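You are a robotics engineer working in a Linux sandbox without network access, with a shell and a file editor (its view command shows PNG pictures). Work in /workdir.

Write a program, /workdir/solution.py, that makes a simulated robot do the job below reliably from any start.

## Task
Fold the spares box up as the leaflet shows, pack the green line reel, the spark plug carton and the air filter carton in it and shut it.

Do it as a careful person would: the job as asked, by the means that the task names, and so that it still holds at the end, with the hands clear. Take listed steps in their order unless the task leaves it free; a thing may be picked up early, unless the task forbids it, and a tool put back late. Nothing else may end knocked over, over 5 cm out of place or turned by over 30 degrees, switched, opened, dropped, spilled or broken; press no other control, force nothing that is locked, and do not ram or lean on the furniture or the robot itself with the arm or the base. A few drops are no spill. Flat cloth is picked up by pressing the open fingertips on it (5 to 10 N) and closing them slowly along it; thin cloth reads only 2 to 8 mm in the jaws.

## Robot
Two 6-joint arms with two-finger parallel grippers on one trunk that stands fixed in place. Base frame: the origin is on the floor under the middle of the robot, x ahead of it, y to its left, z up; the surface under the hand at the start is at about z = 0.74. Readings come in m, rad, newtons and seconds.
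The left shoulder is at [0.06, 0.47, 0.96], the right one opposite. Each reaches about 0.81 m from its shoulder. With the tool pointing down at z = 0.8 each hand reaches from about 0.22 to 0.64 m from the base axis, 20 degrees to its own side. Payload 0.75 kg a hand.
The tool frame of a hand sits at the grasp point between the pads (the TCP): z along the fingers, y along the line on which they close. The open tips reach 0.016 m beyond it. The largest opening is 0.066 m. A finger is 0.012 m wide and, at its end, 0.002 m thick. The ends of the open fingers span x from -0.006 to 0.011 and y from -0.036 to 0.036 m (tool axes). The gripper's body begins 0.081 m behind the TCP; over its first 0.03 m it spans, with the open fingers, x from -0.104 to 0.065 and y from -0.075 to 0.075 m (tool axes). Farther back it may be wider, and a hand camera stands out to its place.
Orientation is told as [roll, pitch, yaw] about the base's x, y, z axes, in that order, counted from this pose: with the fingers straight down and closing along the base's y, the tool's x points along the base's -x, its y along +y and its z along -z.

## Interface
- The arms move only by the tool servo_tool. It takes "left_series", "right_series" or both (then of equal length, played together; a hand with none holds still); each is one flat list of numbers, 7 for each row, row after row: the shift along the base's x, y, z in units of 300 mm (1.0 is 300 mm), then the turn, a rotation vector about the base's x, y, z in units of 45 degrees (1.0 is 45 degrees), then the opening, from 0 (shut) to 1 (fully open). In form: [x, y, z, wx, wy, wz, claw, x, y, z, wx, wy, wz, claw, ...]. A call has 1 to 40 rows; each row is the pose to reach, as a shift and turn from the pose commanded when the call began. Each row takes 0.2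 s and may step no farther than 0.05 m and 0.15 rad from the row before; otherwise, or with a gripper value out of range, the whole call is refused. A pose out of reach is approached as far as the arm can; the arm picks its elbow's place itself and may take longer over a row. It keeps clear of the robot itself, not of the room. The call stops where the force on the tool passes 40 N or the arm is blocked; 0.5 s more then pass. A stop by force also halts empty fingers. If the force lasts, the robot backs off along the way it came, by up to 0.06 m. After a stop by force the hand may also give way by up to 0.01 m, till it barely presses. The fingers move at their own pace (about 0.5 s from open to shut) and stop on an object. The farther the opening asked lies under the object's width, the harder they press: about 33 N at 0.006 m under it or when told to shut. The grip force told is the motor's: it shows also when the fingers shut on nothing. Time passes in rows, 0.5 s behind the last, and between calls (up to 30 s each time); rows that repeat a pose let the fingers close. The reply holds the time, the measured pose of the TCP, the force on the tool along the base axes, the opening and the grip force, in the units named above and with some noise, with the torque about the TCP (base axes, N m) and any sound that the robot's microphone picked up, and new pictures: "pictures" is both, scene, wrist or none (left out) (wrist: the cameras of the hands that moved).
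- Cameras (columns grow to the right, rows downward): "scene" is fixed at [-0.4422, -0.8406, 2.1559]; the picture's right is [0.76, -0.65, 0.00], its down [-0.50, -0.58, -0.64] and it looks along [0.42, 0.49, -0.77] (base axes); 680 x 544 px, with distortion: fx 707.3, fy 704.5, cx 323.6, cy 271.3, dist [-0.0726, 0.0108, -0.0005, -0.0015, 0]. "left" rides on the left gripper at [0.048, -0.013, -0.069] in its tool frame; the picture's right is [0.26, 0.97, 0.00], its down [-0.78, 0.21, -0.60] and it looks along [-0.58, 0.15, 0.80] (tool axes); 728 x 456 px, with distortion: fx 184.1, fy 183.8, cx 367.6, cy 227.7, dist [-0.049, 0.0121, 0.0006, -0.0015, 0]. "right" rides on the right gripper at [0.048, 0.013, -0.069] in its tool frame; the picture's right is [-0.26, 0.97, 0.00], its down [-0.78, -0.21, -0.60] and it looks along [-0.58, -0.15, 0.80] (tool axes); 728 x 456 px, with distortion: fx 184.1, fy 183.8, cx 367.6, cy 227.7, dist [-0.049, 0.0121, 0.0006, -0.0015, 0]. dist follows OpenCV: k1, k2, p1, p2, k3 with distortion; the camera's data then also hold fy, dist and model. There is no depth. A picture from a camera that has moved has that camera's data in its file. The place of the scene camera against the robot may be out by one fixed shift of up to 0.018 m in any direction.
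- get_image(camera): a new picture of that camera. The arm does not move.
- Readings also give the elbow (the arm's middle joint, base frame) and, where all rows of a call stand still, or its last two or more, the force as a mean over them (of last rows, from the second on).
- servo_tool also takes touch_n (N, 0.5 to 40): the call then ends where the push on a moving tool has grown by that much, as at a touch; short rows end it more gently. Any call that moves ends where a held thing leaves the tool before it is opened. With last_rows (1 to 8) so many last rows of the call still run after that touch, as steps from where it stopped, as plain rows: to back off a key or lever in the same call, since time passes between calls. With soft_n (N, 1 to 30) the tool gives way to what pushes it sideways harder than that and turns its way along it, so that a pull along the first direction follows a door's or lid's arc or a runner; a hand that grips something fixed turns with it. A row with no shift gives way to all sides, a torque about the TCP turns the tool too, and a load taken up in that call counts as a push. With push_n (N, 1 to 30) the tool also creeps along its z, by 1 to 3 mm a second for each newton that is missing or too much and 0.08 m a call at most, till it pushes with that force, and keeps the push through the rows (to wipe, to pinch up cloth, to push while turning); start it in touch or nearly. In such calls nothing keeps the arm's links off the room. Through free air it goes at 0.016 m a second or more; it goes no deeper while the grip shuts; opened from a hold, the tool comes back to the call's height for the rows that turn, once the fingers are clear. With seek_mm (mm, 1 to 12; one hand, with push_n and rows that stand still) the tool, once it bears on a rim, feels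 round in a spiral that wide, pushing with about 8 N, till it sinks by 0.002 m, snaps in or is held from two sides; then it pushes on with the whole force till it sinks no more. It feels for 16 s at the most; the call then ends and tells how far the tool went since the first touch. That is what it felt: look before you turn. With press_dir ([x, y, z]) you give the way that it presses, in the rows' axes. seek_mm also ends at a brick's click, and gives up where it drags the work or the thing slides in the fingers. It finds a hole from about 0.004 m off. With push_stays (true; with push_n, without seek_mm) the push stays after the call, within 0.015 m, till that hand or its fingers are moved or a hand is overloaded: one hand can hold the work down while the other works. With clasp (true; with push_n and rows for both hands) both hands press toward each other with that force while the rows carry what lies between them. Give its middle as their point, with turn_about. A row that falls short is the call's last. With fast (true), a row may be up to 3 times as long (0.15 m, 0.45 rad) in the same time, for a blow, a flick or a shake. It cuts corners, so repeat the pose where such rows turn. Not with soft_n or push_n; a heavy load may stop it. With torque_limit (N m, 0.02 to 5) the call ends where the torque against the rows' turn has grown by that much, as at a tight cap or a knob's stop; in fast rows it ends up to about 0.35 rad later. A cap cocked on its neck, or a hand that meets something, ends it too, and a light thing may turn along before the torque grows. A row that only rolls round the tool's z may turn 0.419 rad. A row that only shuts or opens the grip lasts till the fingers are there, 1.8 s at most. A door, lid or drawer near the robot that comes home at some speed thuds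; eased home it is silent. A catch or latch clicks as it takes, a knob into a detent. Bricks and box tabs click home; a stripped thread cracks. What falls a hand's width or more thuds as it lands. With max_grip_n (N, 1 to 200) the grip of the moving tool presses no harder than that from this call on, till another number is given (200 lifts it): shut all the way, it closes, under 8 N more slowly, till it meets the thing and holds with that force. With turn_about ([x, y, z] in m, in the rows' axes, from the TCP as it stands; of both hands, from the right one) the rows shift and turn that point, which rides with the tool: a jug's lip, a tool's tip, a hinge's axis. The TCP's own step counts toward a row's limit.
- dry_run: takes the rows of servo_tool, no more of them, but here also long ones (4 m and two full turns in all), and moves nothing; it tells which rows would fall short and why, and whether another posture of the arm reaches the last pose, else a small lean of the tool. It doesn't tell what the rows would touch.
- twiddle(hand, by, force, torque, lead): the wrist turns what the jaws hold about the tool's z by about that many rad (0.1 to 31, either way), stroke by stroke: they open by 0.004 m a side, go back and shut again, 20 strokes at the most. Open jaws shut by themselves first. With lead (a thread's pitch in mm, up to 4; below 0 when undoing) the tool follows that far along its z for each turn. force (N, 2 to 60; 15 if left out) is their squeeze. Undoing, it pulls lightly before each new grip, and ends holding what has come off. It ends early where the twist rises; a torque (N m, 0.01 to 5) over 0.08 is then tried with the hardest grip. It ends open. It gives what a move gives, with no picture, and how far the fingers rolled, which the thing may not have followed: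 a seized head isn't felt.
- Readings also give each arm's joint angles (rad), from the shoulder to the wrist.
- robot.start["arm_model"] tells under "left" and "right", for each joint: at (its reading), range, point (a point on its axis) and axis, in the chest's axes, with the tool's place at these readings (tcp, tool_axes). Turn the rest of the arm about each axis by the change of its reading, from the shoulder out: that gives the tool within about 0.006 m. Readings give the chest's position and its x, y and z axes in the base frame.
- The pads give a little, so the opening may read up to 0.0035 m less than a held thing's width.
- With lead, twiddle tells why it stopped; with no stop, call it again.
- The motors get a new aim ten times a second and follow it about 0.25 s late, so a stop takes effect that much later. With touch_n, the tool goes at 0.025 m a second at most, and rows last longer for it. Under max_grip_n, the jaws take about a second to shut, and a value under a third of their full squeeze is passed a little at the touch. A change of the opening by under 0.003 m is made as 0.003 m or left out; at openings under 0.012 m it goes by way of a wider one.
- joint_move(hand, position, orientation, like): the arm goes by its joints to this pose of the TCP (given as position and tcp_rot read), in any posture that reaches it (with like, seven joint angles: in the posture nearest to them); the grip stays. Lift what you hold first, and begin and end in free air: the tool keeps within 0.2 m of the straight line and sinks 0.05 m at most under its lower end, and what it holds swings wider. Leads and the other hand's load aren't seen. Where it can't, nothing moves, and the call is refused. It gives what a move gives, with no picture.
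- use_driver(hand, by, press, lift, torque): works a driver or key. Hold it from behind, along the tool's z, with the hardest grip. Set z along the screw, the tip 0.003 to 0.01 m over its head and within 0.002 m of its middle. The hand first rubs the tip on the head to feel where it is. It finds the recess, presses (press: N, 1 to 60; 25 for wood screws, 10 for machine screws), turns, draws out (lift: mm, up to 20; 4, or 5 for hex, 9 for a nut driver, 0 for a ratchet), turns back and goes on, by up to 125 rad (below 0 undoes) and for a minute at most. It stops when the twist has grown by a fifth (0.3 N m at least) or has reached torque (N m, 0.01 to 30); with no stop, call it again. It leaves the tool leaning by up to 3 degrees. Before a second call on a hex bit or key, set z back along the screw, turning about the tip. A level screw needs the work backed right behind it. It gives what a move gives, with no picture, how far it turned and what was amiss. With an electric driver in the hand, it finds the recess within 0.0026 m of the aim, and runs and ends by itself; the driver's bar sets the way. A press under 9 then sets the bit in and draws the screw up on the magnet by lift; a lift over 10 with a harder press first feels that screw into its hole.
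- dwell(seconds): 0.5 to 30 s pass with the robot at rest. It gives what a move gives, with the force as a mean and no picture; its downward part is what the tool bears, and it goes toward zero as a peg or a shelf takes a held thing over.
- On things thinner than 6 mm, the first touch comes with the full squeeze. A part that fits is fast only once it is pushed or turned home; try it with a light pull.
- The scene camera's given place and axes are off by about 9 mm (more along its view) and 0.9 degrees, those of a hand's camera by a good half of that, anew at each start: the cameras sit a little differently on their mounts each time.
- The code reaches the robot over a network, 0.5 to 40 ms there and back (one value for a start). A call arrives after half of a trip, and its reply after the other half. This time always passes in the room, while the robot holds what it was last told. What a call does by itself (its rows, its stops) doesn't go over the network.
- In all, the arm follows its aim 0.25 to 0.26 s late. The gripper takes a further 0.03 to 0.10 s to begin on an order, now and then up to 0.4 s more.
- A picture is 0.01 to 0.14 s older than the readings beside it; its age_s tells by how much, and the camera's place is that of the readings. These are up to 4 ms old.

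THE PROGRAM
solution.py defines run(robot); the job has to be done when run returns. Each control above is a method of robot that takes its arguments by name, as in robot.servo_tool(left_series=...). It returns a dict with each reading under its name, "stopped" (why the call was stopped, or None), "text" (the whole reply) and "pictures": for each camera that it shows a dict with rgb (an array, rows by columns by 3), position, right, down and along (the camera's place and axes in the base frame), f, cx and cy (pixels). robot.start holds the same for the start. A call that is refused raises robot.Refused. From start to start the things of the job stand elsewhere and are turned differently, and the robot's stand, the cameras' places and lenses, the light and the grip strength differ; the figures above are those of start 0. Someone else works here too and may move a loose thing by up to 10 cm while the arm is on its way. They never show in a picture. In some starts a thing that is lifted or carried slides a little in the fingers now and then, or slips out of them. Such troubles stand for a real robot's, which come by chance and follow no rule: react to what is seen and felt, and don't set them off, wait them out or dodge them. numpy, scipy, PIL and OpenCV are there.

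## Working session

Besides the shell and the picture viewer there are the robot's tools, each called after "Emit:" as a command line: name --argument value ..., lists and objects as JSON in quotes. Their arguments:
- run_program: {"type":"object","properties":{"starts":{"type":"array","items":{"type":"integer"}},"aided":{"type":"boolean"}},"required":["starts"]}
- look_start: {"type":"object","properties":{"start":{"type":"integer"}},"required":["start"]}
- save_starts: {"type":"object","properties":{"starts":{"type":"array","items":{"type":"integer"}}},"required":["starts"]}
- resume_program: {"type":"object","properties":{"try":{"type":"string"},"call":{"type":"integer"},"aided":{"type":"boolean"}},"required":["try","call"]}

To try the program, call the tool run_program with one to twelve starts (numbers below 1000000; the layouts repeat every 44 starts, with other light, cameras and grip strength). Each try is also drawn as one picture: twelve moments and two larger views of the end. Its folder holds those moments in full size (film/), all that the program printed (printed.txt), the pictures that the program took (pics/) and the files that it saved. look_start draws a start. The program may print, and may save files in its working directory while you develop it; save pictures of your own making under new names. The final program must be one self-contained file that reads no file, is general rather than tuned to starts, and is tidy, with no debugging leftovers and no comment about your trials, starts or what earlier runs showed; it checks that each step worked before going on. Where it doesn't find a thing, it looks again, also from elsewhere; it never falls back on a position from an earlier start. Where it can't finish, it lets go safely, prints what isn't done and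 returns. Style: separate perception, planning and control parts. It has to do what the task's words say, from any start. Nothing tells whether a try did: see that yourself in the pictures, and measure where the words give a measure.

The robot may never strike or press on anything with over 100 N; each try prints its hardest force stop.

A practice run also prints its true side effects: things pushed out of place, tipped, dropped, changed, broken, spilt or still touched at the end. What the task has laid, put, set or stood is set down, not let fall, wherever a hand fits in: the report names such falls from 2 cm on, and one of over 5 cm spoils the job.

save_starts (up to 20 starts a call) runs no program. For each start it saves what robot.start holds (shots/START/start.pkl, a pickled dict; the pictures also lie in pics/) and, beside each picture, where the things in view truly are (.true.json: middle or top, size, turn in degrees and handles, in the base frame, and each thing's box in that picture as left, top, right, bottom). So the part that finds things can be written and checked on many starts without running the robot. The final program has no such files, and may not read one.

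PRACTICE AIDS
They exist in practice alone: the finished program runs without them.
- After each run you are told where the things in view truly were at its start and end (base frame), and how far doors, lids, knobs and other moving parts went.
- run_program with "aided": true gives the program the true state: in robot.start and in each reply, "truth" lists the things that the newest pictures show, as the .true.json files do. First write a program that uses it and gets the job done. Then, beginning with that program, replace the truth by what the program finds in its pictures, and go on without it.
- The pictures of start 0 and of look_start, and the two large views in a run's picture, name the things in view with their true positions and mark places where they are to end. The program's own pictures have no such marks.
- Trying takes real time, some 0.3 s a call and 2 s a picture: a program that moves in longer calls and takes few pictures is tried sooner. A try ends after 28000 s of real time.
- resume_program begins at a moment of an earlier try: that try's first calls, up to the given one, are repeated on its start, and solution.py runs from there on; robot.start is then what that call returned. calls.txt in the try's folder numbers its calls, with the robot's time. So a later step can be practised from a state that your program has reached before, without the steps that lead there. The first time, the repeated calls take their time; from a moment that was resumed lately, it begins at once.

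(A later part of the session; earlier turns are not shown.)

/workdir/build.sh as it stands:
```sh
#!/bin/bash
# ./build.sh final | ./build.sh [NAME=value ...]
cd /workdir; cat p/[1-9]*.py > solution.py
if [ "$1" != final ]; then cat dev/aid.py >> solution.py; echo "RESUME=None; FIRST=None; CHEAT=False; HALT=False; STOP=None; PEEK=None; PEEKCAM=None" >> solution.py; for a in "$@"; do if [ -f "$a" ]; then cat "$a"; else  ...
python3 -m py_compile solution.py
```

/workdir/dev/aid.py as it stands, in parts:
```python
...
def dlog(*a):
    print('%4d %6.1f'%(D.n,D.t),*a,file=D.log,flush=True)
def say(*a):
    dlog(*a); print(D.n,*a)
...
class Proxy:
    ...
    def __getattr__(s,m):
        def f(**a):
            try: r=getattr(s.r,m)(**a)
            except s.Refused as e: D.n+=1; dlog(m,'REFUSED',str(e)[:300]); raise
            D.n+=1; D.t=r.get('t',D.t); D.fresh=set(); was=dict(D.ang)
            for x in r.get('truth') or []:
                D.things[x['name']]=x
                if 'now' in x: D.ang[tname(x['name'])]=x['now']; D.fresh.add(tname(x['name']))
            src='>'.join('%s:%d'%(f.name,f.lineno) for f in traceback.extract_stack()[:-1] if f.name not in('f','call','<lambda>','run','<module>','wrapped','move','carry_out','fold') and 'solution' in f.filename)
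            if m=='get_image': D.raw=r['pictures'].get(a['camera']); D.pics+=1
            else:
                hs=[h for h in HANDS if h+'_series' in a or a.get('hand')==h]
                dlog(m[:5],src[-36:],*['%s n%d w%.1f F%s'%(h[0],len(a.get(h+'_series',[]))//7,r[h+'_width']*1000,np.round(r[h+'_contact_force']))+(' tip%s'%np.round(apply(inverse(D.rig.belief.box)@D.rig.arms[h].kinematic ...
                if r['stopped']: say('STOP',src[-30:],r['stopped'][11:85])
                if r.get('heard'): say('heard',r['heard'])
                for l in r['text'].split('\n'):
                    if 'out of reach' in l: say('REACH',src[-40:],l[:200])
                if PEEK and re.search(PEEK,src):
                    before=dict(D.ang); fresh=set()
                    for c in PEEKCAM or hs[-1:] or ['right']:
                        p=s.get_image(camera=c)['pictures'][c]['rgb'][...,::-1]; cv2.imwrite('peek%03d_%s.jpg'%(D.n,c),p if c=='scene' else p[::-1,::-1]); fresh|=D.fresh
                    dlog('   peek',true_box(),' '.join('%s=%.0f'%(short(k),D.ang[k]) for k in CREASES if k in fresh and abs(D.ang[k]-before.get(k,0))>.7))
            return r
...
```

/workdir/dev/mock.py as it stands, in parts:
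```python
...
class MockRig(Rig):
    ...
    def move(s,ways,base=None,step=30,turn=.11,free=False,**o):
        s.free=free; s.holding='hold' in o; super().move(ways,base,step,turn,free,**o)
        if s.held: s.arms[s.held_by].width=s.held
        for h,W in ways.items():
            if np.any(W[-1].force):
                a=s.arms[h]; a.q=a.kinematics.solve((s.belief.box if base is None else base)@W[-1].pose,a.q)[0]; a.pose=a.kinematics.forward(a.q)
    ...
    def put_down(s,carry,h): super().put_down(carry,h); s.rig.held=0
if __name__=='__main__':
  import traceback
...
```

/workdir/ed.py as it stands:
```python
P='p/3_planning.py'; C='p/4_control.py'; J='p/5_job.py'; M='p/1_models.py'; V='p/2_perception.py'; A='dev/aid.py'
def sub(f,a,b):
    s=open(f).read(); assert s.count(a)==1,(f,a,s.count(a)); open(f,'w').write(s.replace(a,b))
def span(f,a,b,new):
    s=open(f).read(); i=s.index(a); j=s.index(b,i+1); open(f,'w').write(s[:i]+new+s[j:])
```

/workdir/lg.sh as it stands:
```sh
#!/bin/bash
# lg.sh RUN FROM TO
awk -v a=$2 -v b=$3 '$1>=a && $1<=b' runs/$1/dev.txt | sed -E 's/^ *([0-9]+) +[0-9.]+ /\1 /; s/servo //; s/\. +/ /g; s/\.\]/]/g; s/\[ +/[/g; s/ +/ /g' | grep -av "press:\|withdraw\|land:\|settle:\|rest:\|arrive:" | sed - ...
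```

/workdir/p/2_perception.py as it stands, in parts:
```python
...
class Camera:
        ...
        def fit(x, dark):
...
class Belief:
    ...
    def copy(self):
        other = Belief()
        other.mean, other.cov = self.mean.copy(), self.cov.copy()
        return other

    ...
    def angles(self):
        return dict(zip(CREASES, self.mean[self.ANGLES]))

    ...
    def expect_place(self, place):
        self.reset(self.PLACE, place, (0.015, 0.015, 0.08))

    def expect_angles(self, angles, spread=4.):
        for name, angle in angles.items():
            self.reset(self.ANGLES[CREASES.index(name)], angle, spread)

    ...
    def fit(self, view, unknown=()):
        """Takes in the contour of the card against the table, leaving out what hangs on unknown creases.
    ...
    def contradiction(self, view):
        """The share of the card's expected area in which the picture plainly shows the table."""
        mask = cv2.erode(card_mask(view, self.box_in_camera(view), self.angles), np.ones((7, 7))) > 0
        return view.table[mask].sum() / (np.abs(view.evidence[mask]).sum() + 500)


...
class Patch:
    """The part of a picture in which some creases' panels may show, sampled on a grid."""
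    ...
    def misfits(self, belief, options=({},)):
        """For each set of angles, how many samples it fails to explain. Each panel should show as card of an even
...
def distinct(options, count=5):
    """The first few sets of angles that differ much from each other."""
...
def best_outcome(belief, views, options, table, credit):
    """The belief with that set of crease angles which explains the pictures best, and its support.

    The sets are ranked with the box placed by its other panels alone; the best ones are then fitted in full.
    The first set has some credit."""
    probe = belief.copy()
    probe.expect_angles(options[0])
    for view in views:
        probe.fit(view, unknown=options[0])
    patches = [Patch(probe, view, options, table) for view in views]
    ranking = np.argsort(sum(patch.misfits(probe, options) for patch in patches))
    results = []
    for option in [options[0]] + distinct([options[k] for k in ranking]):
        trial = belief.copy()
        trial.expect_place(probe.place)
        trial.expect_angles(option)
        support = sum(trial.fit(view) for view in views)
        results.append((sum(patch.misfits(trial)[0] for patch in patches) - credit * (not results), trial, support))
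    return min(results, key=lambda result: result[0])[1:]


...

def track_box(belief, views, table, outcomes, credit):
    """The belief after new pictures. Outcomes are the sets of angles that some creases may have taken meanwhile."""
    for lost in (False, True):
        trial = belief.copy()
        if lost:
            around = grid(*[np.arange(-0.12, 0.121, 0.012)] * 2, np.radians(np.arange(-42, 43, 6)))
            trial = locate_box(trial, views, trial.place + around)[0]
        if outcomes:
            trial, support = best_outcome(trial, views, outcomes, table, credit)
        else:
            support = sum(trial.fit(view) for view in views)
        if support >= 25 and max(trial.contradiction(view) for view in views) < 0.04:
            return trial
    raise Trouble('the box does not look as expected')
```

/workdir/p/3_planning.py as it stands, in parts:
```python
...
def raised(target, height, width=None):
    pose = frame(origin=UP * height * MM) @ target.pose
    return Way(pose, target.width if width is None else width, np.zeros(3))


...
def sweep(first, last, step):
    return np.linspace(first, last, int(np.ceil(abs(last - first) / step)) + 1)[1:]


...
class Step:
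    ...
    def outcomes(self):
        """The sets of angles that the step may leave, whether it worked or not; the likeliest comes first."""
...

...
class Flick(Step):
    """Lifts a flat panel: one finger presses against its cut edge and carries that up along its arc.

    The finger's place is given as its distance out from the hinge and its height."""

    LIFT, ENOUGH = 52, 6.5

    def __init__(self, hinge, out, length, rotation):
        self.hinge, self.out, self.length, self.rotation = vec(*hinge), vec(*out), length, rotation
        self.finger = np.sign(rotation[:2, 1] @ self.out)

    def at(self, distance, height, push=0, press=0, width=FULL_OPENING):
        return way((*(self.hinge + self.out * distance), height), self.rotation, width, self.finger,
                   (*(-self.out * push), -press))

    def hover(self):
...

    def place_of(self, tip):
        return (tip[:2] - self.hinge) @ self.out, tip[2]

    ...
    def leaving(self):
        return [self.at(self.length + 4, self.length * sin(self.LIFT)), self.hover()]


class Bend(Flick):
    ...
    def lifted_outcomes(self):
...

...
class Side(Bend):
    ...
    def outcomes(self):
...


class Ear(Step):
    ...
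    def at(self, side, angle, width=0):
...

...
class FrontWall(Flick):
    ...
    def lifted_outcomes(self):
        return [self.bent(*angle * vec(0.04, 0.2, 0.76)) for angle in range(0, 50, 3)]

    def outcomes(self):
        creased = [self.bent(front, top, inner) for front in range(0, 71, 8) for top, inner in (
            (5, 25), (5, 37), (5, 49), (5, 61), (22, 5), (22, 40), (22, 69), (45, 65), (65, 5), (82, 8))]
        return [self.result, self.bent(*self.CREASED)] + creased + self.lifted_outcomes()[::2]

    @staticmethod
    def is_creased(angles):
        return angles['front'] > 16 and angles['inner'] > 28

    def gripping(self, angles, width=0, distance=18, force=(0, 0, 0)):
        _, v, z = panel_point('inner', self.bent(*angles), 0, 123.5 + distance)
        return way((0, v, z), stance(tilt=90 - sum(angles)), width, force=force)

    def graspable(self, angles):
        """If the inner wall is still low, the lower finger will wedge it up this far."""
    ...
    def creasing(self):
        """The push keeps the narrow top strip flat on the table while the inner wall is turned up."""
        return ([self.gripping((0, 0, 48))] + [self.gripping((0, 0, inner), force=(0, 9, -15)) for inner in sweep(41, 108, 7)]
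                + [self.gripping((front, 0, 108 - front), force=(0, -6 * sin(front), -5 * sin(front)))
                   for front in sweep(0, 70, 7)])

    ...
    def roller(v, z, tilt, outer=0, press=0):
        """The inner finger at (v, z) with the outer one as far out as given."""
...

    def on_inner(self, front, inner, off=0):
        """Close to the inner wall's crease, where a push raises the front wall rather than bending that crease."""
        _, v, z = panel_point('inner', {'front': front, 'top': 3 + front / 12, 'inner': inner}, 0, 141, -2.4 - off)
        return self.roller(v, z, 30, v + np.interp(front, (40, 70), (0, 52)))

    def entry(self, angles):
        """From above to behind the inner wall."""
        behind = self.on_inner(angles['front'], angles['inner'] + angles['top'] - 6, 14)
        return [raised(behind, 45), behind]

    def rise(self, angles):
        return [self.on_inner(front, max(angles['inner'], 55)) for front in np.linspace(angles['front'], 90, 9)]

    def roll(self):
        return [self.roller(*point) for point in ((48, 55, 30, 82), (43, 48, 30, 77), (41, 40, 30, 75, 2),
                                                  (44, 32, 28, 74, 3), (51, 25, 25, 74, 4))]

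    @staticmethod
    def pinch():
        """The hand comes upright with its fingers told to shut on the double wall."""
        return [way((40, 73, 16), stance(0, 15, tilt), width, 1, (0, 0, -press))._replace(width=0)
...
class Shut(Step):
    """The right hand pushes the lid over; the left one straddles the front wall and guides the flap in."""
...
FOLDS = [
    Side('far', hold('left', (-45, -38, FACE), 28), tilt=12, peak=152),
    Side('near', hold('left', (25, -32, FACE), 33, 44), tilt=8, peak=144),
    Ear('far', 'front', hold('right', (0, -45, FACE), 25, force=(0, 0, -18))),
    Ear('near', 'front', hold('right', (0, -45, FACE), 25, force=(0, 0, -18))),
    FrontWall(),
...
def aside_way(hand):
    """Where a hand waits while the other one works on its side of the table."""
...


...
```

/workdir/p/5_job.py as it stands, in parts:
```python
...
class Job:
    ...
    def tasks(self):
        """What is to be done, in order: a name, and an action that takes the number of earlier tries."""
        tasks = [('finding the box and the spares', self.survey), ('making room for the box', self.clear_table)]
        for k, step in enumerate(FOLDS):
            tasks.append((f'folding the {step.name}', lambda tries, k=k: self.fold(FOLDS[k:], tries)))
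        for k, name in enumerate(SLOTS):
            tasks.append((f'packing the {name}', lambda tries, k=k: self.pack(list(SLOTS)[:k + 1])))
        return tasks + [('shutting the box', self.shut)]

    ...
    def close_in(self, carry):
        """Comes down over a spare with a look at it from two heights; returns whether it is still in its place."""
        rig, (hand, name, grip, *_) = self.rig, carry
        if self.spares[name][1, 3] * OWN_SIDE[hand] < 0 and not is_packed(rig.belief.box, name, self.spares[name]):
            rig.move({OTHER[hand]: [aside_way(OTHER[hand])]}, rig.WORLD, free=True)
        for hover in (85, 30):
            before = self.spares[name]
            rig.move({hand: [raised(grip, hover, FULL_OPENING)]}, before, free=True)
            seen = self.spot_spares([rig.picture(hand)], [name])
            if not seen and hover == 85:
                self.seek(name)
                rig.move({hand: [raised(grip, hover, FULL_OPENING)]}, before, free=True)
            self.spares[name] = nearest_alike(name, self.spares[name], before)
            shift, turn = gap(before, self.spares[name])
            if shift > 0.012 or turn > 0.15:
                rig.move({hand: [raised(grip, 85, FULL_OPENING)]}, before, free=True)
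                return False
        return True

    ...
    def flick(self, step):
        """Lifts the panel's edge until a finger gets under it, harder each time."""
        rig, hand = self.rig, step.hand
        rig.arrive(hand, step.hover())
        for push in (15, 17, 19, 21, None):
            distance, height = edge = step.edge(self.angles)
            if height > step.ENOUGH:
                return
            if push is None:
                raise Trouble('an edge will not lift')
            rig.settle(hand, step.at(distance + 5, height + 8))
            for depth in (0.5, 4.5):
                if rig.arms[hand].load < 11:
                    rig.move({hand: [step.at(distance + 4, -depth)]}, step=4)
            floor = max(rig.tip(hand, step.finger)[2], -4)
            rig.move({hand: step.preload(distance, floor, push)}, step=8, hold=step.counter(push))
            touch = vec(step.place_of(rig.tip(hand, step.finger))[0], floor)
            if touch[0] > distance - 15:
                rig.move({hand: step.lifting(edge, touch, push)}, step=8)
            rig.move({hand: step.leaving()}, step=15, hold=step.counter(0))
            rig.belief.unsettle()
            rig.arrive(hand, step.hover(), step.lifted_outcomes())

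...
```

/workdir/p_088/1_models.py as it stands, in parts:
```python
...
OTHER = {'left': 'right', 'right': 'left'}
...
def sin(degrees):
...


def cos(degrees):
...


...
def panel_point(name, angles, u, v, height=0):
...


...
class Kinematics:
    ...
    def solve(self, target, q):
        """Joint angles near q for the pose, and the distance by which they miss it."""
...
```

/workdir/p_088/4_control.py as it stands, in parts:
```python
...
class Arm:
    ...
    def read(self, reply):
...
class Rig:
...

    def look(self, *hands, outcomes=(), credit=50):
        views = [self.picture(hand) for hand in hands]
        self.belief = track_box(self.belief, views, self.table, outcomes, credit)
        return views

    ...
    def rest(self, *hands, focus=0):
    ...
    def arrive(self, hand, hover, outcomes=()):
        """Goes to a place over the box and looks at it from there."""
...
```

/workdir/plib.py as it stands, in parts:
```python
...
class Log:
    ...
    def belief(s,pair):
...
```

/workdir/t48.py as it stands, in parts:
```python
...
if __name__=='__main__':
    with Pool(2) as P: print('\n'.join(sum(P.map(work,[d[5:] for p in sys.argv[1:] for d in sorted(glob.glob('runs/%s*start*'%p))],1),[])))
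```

```bash
cd /workdir; cat > t52.py <<'E'
exec(open('plib.py').read())
from multiprocessing import Pool
cv2.setNumThreads(1)
STEPS={'folding the '+s.name:s for s in FOLDS}; STEPS['shutting the box']=Shut()
def work(run):
    L=Log(run); out=[]
    for l in L.looks:
        if not l['outcomes']: continue
        s=STEPS[l['task']]; views=[L.view(k) for k in l['ns']]; check=bool(l['more'][0] and l['more'][0][0]>100)
        if len(views)==1 and l['outcomes'][0].get('front',0)>10: continue
        options=s.lifted_outcomes() if len(views)==1 else s.outcomes(); belief=L.belief(l['prior'])
        probe=belief.copy(); probe.expect_angles(options[0])
        for view in views: probe.fit(view,unknown=options[0])
        patches=[Patch(probe,view,options,L.table) for view in views]; tot=sum(p.misfits(probe,options) for p in patches); R=[]
        for k in [0]+[options.index(o) for o in distinct([options[k] for k in np.argsort(tot)])]:
            t=belief.copy(); t.expect_place(probe.place); t.expect_angles(options[k]); p0=t.copy(); sup=sum(t.fit(v) for v in views); d=t.mean-p0.mean
            R.append(dict(probe=tot[k],mis=sum(p.misfits(t)[0] for p in patches),sup=sup,mah=d@np.linalg.solve(p0.cov,d),con=max(t.contradiction(v) for v in views),ang={n:t.angles[n] for n in options[0]}))
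        out.append(dict(run=run,ns=l['ns'],check=check,flick=len(views)==1,true={n:l['ang'][n] for n in options[0]},R=R))
    return out
if __name__=='__main__':
    with Pool(2) as P: pickle.dump(sum(P.map(work,[d[5:] for p in sys.argv[2:] for d in sorted(glob.glob('runs/%s*start*'%p))],1),[]),open(sys.argv[1],'wb'))
E
python3 t52.py /tmp/c1.pkl 086 087 088; cat > t53.py <<'E'
import pickle,numpy as np,sys,itertools
D=sum((pickle.load(open(f,'rb')) for f in sys.argv[1:]),[])
def err(d,r):
    a,t=r['ang'],d['true']; ks=[k for k in a if not('ear' in k and len(a)==3)]
    if 'top' in a: return abs(sum(a.values())-sum(t.values()))*.7 if d['flick'] else max(abs(a['front']-t['front']),abs(sum(a.values())-sum(t.values()))*.7)
    if 'back' in a: return max(abs(a['back']-t['back']),abs(sum(a.values())-sum(t.values())))
    return max(abs(a[k]-t[k]) for k in ks)
def run(w,k,m,c,show=False):
    E=[]
    for d in D:
        s=[w*r['probe']+(1-w)*r['mis']-k*r['sup']+m*r['mah'] for r in d['R']]; s[0]-=300 if d['check'] else c
        r=d['R'][np.argmin(s)]; E.append(err(d,r))
        if show and E[-1]>7: print(d['run'],d['ns'],{n:'%.0f/%.0f'%(v,d['true'][n]) for n,v in r['ang'].items()},'best %.0f'%min(err(d,r) for r in d['R']))
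    E=np.array(E); return (E>7).sum(),(E>14).sum(),round(np.minimum(E,30).mean(),2)
for w in(0,.3,.6,1):
    print(w,[(k,m,run(w,k,m,20)) for k,m in((0,0),(5,0),(10,0),(20,0),(10,5),(20,10))])
run(.3,10,5,20,True)
E
python3 t53.py /tmp/c1.pkl | sed 's/np.int64//g; s/np.float64//g; s/[(]\([0-9.]*\)[)]/\1/g'
```

```text
Traceback (most recent call last):
  File "/workdir/t53.py", line 16, in <module>
    print(w,[(k,m,run(w,k,m,20)) for k,m in((0,0),(5,0),(10,0),(20,0),(10,5),(20,10))])
                  ~~~^^^^^^^^^^
  File "/workdir/t53.py", line 12, in run
    r=d['R'][np.argmin(s)]; E.append(err(d,r))
                                     ~~~^^^^^
  File "/workdir/t53.py", line 7, in err
    return max(abs(a[k]-t[k]) for k in ks)
ValueError: max() iterable argument is empty
```

```bash
cd /workdir; sed -i "s/if not('ear' in k and len(a)==3)/if not(k.endswith(' ear') and len(a)==3)/" t53.py; python3 t53.py /tmp/c1.pkl | sed 's/np.int64//g; s/np.float64//g; s/[(]\([0-9.]*\)[)]/\1/g'
```

```text
0 [(0, 0, (14, 0, 1.84)), (5, 0, (5, 0, 1.45)), (10, 0, (3, 1, 1.4)), (20, 0, (4, 1, 1.5)), (10, 5, (3, 1, 1.38)), (20, 10, (3, 1, 1.46))]
0.3 [(0, 0, (4, 2, 1.55)), (5, 0, (4, 1, 1.49)), (10, 0, (3, 1, 1.46)), (20, 0, (3, 1, 1.45)), (10, 5, (3, 1, 1.46)), (20, 10, (3, 1, 1.45))]
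0.6 [(0, 0, (6, 4, 1.79)), (5, 0, (4, 1, 1.49)), (10, 0, (4, 1, 1.49)), (20, 0, (3, 1, 1.49)), (10, 5, (4, 1, 1.5)), (20, 10, (3, 1, 1.49))]
1 [(0, 0, (12, 8, 2.3)), (5, 0, (9, 8, 2.19)), (10, 0, (7, 4, 1.79)), (20, 0, (5, 3, 1.72)), (10, 5, (6, 3, 1.71)), (20, 10, (3, 1, 1.52))]
086_start20 [144] {'near side': '0/10'} best 2
086_start29 [636, 637] {'back': '61/53', 'lid': '47/56'} best 4
087_start41 [611] {'flap': '4/39'} best 2
```

```bash
cd /workdir; python3 - <<'E' | sed 's/np.int64//g; s/np.float64//g'
import sys; sys.argv=['x','/tmp/c1.pkl']
exec(open('t53.py').read().split('for w in')[0])
print(run(0,7,0,20,True)); print(run(0,7,0,50,True)); print(run(0,7,0,0,True))
E
python3 - <<'E'
from ed import *
sub(V,"""        results.append((sum(patch.misfits(trial)[0] for patch in patches) - credit * (not results), trial, support))
""","""        misfit = sum(patch.misfits(trial)[0] for patch in patches)
        results.append((misfit - 7 * support - credit * (not results), trial, support))
""")
sub(C,"outcomes=(), credit=50):","outcomes=(), credit=20):")
# look from farther out after a flick
sub(P,"""    LIFT, ENOUGH = 52, 6.5
""","""    LIFT, ENOUGH = 52, 6.5
""")
sub(P,"""    def place_of(self, tip):""","""    def overlook(self):
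        \"\"\"From straight above a lifted edge looks much like a flat one; the end panels have room beyond them.\"\"\"
        return self.at(self.length + 45 * abs(self.out[1]), 65)

    def place_of(self, tip):""")
sub(P,"self.length * sin(self.LIFT)), self.hover()]","self.length * sin(self.LIFT)), self.hover()]")
sub(J,"rig.arrive(hand, step.hover(), step.lifted_outcomes())","rig.arrive(hand, step.overlook(), step.lifted_outcomes())")
# other hand out of the way
sub(J,"""            rig.move({OTHER[hand]: [aside_way(OTHER[hand])]}, rig.WORLD, free=True)
""","""            rig.move({OTHER[hand]: [aside_way(OTHER[hand])]}, rig.WORLD, free=True)
        else:
            rig.rest(OTHER[hand])
""")
# rise with the outer finger behind the front wall
span(P,"    def on_inner(self, front, inner, off=0):","    @staticmethod\n    def pinch",'''    def on_inner(self, front, inner, off=0):
        """The inner finger pushes close to the inner wall's crease. If the top strip gives way to that, the outer
        finger, which follows low behind, takes the front wall along."""
        _, v, z = panel_point('inner', {'front': front, 'top': 3 + front / 12, 'inner': inner}, 0, 141, -2.4 - off)
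        tilt = np.interp(front, (35, 65), (45, 60))
        return self.roller(v, z, tilt, v + min(38 * sin(tilt), z - 10) * cos(tilt) / sin(tilt))

    def entry(self, angles):
        """From above to behind the inner wall."""
        behind = self.on_inner(angles['front'], angles['inner'] + angles['top'] - 6, 14)
        return [raised(behind, 45), behind]

    def rise(self, angles):
        return [self.on_inner(front, max(angles['inner'], 55)) for front in np.linspace(angles['front'], 90, 9)]

    def roll(self):
        return [self.roller(*point) for point in ((48, 55, 48, 76), (43, 48, 38, 75), (41, 40, 32, 75, 2),
                                                  (44, 32, 28, 74, 3), (51, 25, 25, 74, 4))]

''')
sub(P,"force=(0, 9, -15)) for inner in sweep(41, 108, 7)]","force=(0, 12, -22)) for inner in sweep(41, 108, 7)]")
sub(A,"for h in hs],r.get('heard')","for h in hs],'H%s'%np.round(r[D.rig.holder+'_contact_force']) if D.rig.holder and D.rig.holder not in hs else '',r.get('heard')")
sub(A,"say('STOP',src[-30:],r['stopped'][11:85])","say('STOP',src[-30:],r['stopped'][11:85]); dlog(r['stopped'])")
E
sed -i 's/v>-.001 and k\[1\]!=.turn./v>-.001 and k[1]!="turn"/' dev/mock.py; python3 dev/mock.py 8 14 2>&1 | cut -c1-200
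```

```text
086_start20 [144] {'near side': '0/10'} best 2
086_start29 [636, 637] {'back': '61/53', 'lid': '47/56'} best 4
087_start41 [620] {'flap': '31/39'} best 2
((3), (0), (1.36))
086_start20 [144] {'near side': '0/10'} best 2
086_start29 [636, 637] {'back': '61/53', 'lid': '47/56'} best 4
086_start9 [134] {'far side': '0/15'} best 4
087_start29 [145] {'near side': '1/12'} best 1
087_start41 [620] {'flap': '31/39'} best 2
((5), (1), (1.43))
086_start20 [144] {'near side': '0/10'} best 2
086_start29 [636, 637] {'back': '61/53', 'lid': '47/56'} best 4
087_start41 [620] {'flap': '31/39'} best 2
((3), (0), (1.38))
8 cpu 33 sim 833 s pics 102 calls 399 line 0.24 line(0.38 0.25) plug(0.47 0.25) filter(0.38 0.34) drag(far side 0.400 -0.040 -6) drag(far front ear 0.365 -0.000 0) drag(near wing 0.360 0.030 10) line(
14 cpu 33 sim 876 s pics 110 calls 432 line 0.29 line(0.38 0.30) plug(0.47 0.30) filter(0.56 0.30) drag(far side 0.420 -0.070 -4) drag(near side 0.435 0.040 12) drag(far back ear 0.400 -0.070 4) drag(
```

```bash
cd /workdir; ./build.sh "RESUME='087_start41'" "STOP='back ear'" HALT=True
```

```text
(no output)
```

Emit:
resume_program --try "087_start41" --call 205 --aided true

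```text
start 41: the program ran to its end; ended at 400 s after 38 calls; force stops 0; side effects: spares box is still touched; spares box roll is still touched; spares box inner is still touched; picture: runs/089_start41/film.png
truly, at the start (base frame, m): spares box middle [0.333, -0.122, 0.741], turned 174.0 degrees; green line reel middle [0.235, 0.107, 0.749], turned -84.0 degrees; spares box inside top [0.333, -0.123, 0.743], turned 174.0 degrees; spark plug carton middle [0.3, 0.1, 0.749], turned -94.0 degrees; air filter carton middle [0.441, 0.15, 0.748], turned -98.0 degrees; spares box left side middle [0.437, -0.132, 0.741], turned to 0.0 degrees (shut 90.0, open 0.0); spares box leaflet middle [0.587, -0.162, 0.873], turned -92.0 degrees; spares box left back ear middle [0.428, -0.225, 0.741], turned to 0.0 degrees (shut 90.0, open 0.0); spares box back wall middle [0.324, -0.215, 0.741], turned to -0.0 degrees (shut 90.0, open 0.0); spares box left front ear middle [0.446, -0.035, 0.741], turned to -0.0 degrees (shut 90.0, open 0.0); spares box front wall middle [0.343, -0.028, 0.741], turned to -0.0 degrees (shut 90.0, open 0.0); spares box wall top middle [0.345, -0.002, 0.741], turned to -0.0 degrees (shut 90.0, open 0.0); spares box right side middle [0.23, -0.111, 0.741], turned to 0.0 degrees (shut 90.0, open 0.0); spares box inner wall middle [0.348, 0.023, 0.741], turned to 0.0 degrees (shut 90.0, open 0.0); spares box left lid wing middle [0.409, -0.316, 0.741], turned to 0.0 degrees (shut 90.0, open 0.0); spares box lid middle [0.315, -0.304, 0.741], turned to -0.0 degrees (shut 90.0, open 0.0)
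truly, at the end (base frame, m): spares box middle [0.39, 0.032, 0.741], turned 167.0 degrees; green line reel middle [0.332, 0.332, 0.749], turned -84.0 degrees; spares box inside top [0.389, 0.031, 0.743], turned 167.0 degrees; spark plug carton middle [0.263, 0.331, 0.749], turned -94.0 degrees; air filter carton middle [0.393, 0.33, 0.748], turned -99.0 degrees; spares box left front ear middle [0.455, 0.08, 0.763], turned to 105.6 degrees (shut 90.0, open 0.0); spares box back wall middle [0.369, -0.06, 0.742], turned to 0.1 degrees (shut 90.0, open 0.0); spares box inner wall middle [0.404, 0.099, 0.786], turned to 98.6 degrees (shut 90.0, open 0.0); spares box wall top middle [0.409, 0.12, 0.786], turned to 23.5 degrees (shut 90.0, open 0.0); spares box front wall middle [0.407, 0.111, 0.762], turned to 65.7 degrees (shut 90.0, open 0.0); spares box left side middle [0.468, 0.015, 0.764], turned to 92.0 degrees (shut 90.0, open 0.0); spares box left back ear middle [0.451, -0.077, 0.764], turned to -6.8 degrees (shut 90.0, open 0.0); spares box right back ear middle [0.289, -0.041, 0.764], turned to -4.2 degrees (shut 90.0, open 0.0); spares box right side middle [0.311, 0.05, 0.764], turned to 92.2 degrees (shut 90.0, open 0.0); spares box right front ear middle [0.35, 0.102, 0.763], turned to 108.3 degrees (shut 90.0, open 0.0); spares box lid middle [0.35, -0.147, 0.742], turned to -0.1 degrees (shut 90.0, open 0.0)
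truly, parts that move: spares box left side turns from 90 (shut) to 0 (open) degrees: 0 at the start, 0 to 92.1 on the way, 92 at the end; spares box left back ear turns from 90 (shut) to 0 (open) degrees: 0 at the start, -6.8 to 0 on the way, -6.8 at the end; spares box back wall turns from 90 (shut) to 0 (open) degrees: -0 at the start, -0 to 0.1 on the way, 0.1 at the end; spares box left front ear turns from 90 (shut) to 0 (open) degrees: -0 at the start, -0 to 105.6 on the way, 105.6 at the end; spares box front wall turns from 90 (shut) to 0 (open) degrees: -0 at the start, -0 to 66.3 on the way, 65.7 at the end; spares box wall top turns from 90 (shut) to 0 (open) degrees: -0 at the start, -0.1 to 54.6 on the way, 23.5 at the end; spares box right side turns from 90 (shut) to 0 (open) degrees: 0 at the start, 0 to 92.2 on the way, 92.2 at the end; spares box inner wall turns from 90 (shut) to 0 (open) degrees: 0 at the start, 0 to 106 on the way, 98.6 at the end
resumed ('folding the front', 0) 333.4 333.4
225 off [-2.  2.  1.] top 6/23 inner 26/4
243 TROUBLE ding the front 0 the front wall is not pinched double fold:1974>roll_front:2057
243 front@205 66s 0.390 0.032 -13 FS=92 FFE=106 front=66 inner=99 top=24 NS=92 NFE=108
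243 END t=400 pics=5
```

```bash
cd /workdir; ./lg.sh 089_start41 216 290 | cut -c1-170
```

```text
219 crease_front:2032>flick:1997 l n3 w65.8 F[-2 2 2] tip[3 138 8] H[2 1 24] 
220 crease_front:2032>flick:1997 l n2 w65.8 F[-2 2 1] tip[3 138 6] H[3 2 24] 
221 crease_front:2032>flick:1999 l n11 w66.1 F[3 13 -2] tip[-1 130 6] r n11 w59.9 F[0 -7 13] tip[-2 -46 5] 
222 crease_front:2032>flick:2002 l n14 w66.1 F[4 5 4] tip[1 94 55] H[-0 -6 12] inner=19 top=55
223 crease_front:2032>flick:2003 l n7 w65.8 F[0 0 -3] tip[-2 133 72] r n7 w59.6 F[2 3 20] tip[-3 -46 4] inner=4 top=23
225 look l (0.389, 0.035, -12.0, 0) err [-2.3 2.4 0.8] front 1/-0 top 6/23 inner 26/4
225 off [-2 2 1] top 6/23 inner 26/4
227 look l (0.389, 0.035, -12.0, 0) err [-3.9 1.2 0.4] top 5/23 inner 25/4
231 roll_front:2050>crease_front:2036 l n7 w30.2 F[-2 1 2] tip[3 138 16] H[1 2 22] front=1 inner=6 top=24
232 crease_front:2037>set_fingers:1643 l n3 w2.0 F[-3 0 3] tip[4 135 17] H[2 3 21] front=-0 inner=14 top=32
233 roll_front:2050>crease_front:2039 l n37 w2.0 F[-3 13 5] tip[3 91 62] H[1 2 23] front=50 inner=30 top=30
234 dwell nt:2050>crease_front:2040>dwell:1570 H[-1 1 24] front=50
235 roll_front:2050>crease_front:2043 l n10 w33.9 F[0 -0 -2] tip[-2 108 96] H[-0 2 23] front=24 inner=40 top=24
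237 look l (0.388, 0.035, -11.0, 0) err [-9.9 5.5 0.2] front 31/24 top 5/24 inner 49/40 NS 86/82
241 roll_front:2053 l n27 w32.5 F[-7 9 19] tip[51 64 38] H[-0 1 22] FS=92 FFE=105 front=64 inner=106 top=16 NS=92 NFE=108
242 roll_front:2055 l n12 w33.9 F[-7 10 28] tip[52 66 45] H[1 1 24] front=66
243 roll_front:2056>set_fingers:1643 l n2 w34.4 F[-1 6 31] tip[52 65 44] H[-0 0 24] inner=99 top=24
243 TROUBLE ding the front 0 the front wall is not pinched double fold:1974>roll_front:2057
243 front@205 66s 0.390 0.032 -13 FS=92 FFE=106 front=66 inner=99 top=24 NS=92 NFE=108
243 END t=400 pics=5
```

```bash
cd /workdir && wc -l p/*.py && cat build.sh && ls
```

```text
   293 p/1_models.py
   526 p/2_perception.py
   593 p/3_planning.py
   301 p/4_control.py
   438 p/5_job.py
  2151 total
#!/bin/bash
# ./build.sh final | ./build.sh [NAME=value ...]
cd /workdir; cat p/[1-9]*.py > solution.py
if [ "$1" != final ]; then cat dev/aid.py >> solution.py; echo "RESUME=None; FIRST=None; CHEAT=False; HALT=False; STOP=None; PEEK=None; PEEKCAM=None" >> solution.py; for a in "$@"; do if [ -f "$a" ]; then cat "$a"; else echo "$a"; fi >> solution.py; done; fi
python3 -m py_compile solution.py
__pycache__
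build.sh
dev
e1.py
e2.py
e3.py
e4.py
ed.py
film.py
lg.sh
lib.py
mk.sh
p
p_076
p_080
p_085
p_087
p_088
peeks.py
pics
plib.py
rect.py
runs
shots
show.py
solution.py
src
start0
summ.py
t1.py
t10.py
t11.py
t12.py
t13.py
t14.py
t15.py
t16.py
t17.py
t18.py
t19.py
t2.py
t20.py
t21.py
t22.py
t3.py
t30.py
t31.py
t32.py
t33.py
t34.py
t35.py
t4.py
t40.py
t41.py
t42.py
t43.py
t44.py
t45.py
t46.py
t47.py
t48.py
t49.py
t5.py
t50.py
t51.py
t52.py
t53.py
t6.py
t7.py
t8.py
t9.py
tools.py
tri.py
v
x
```

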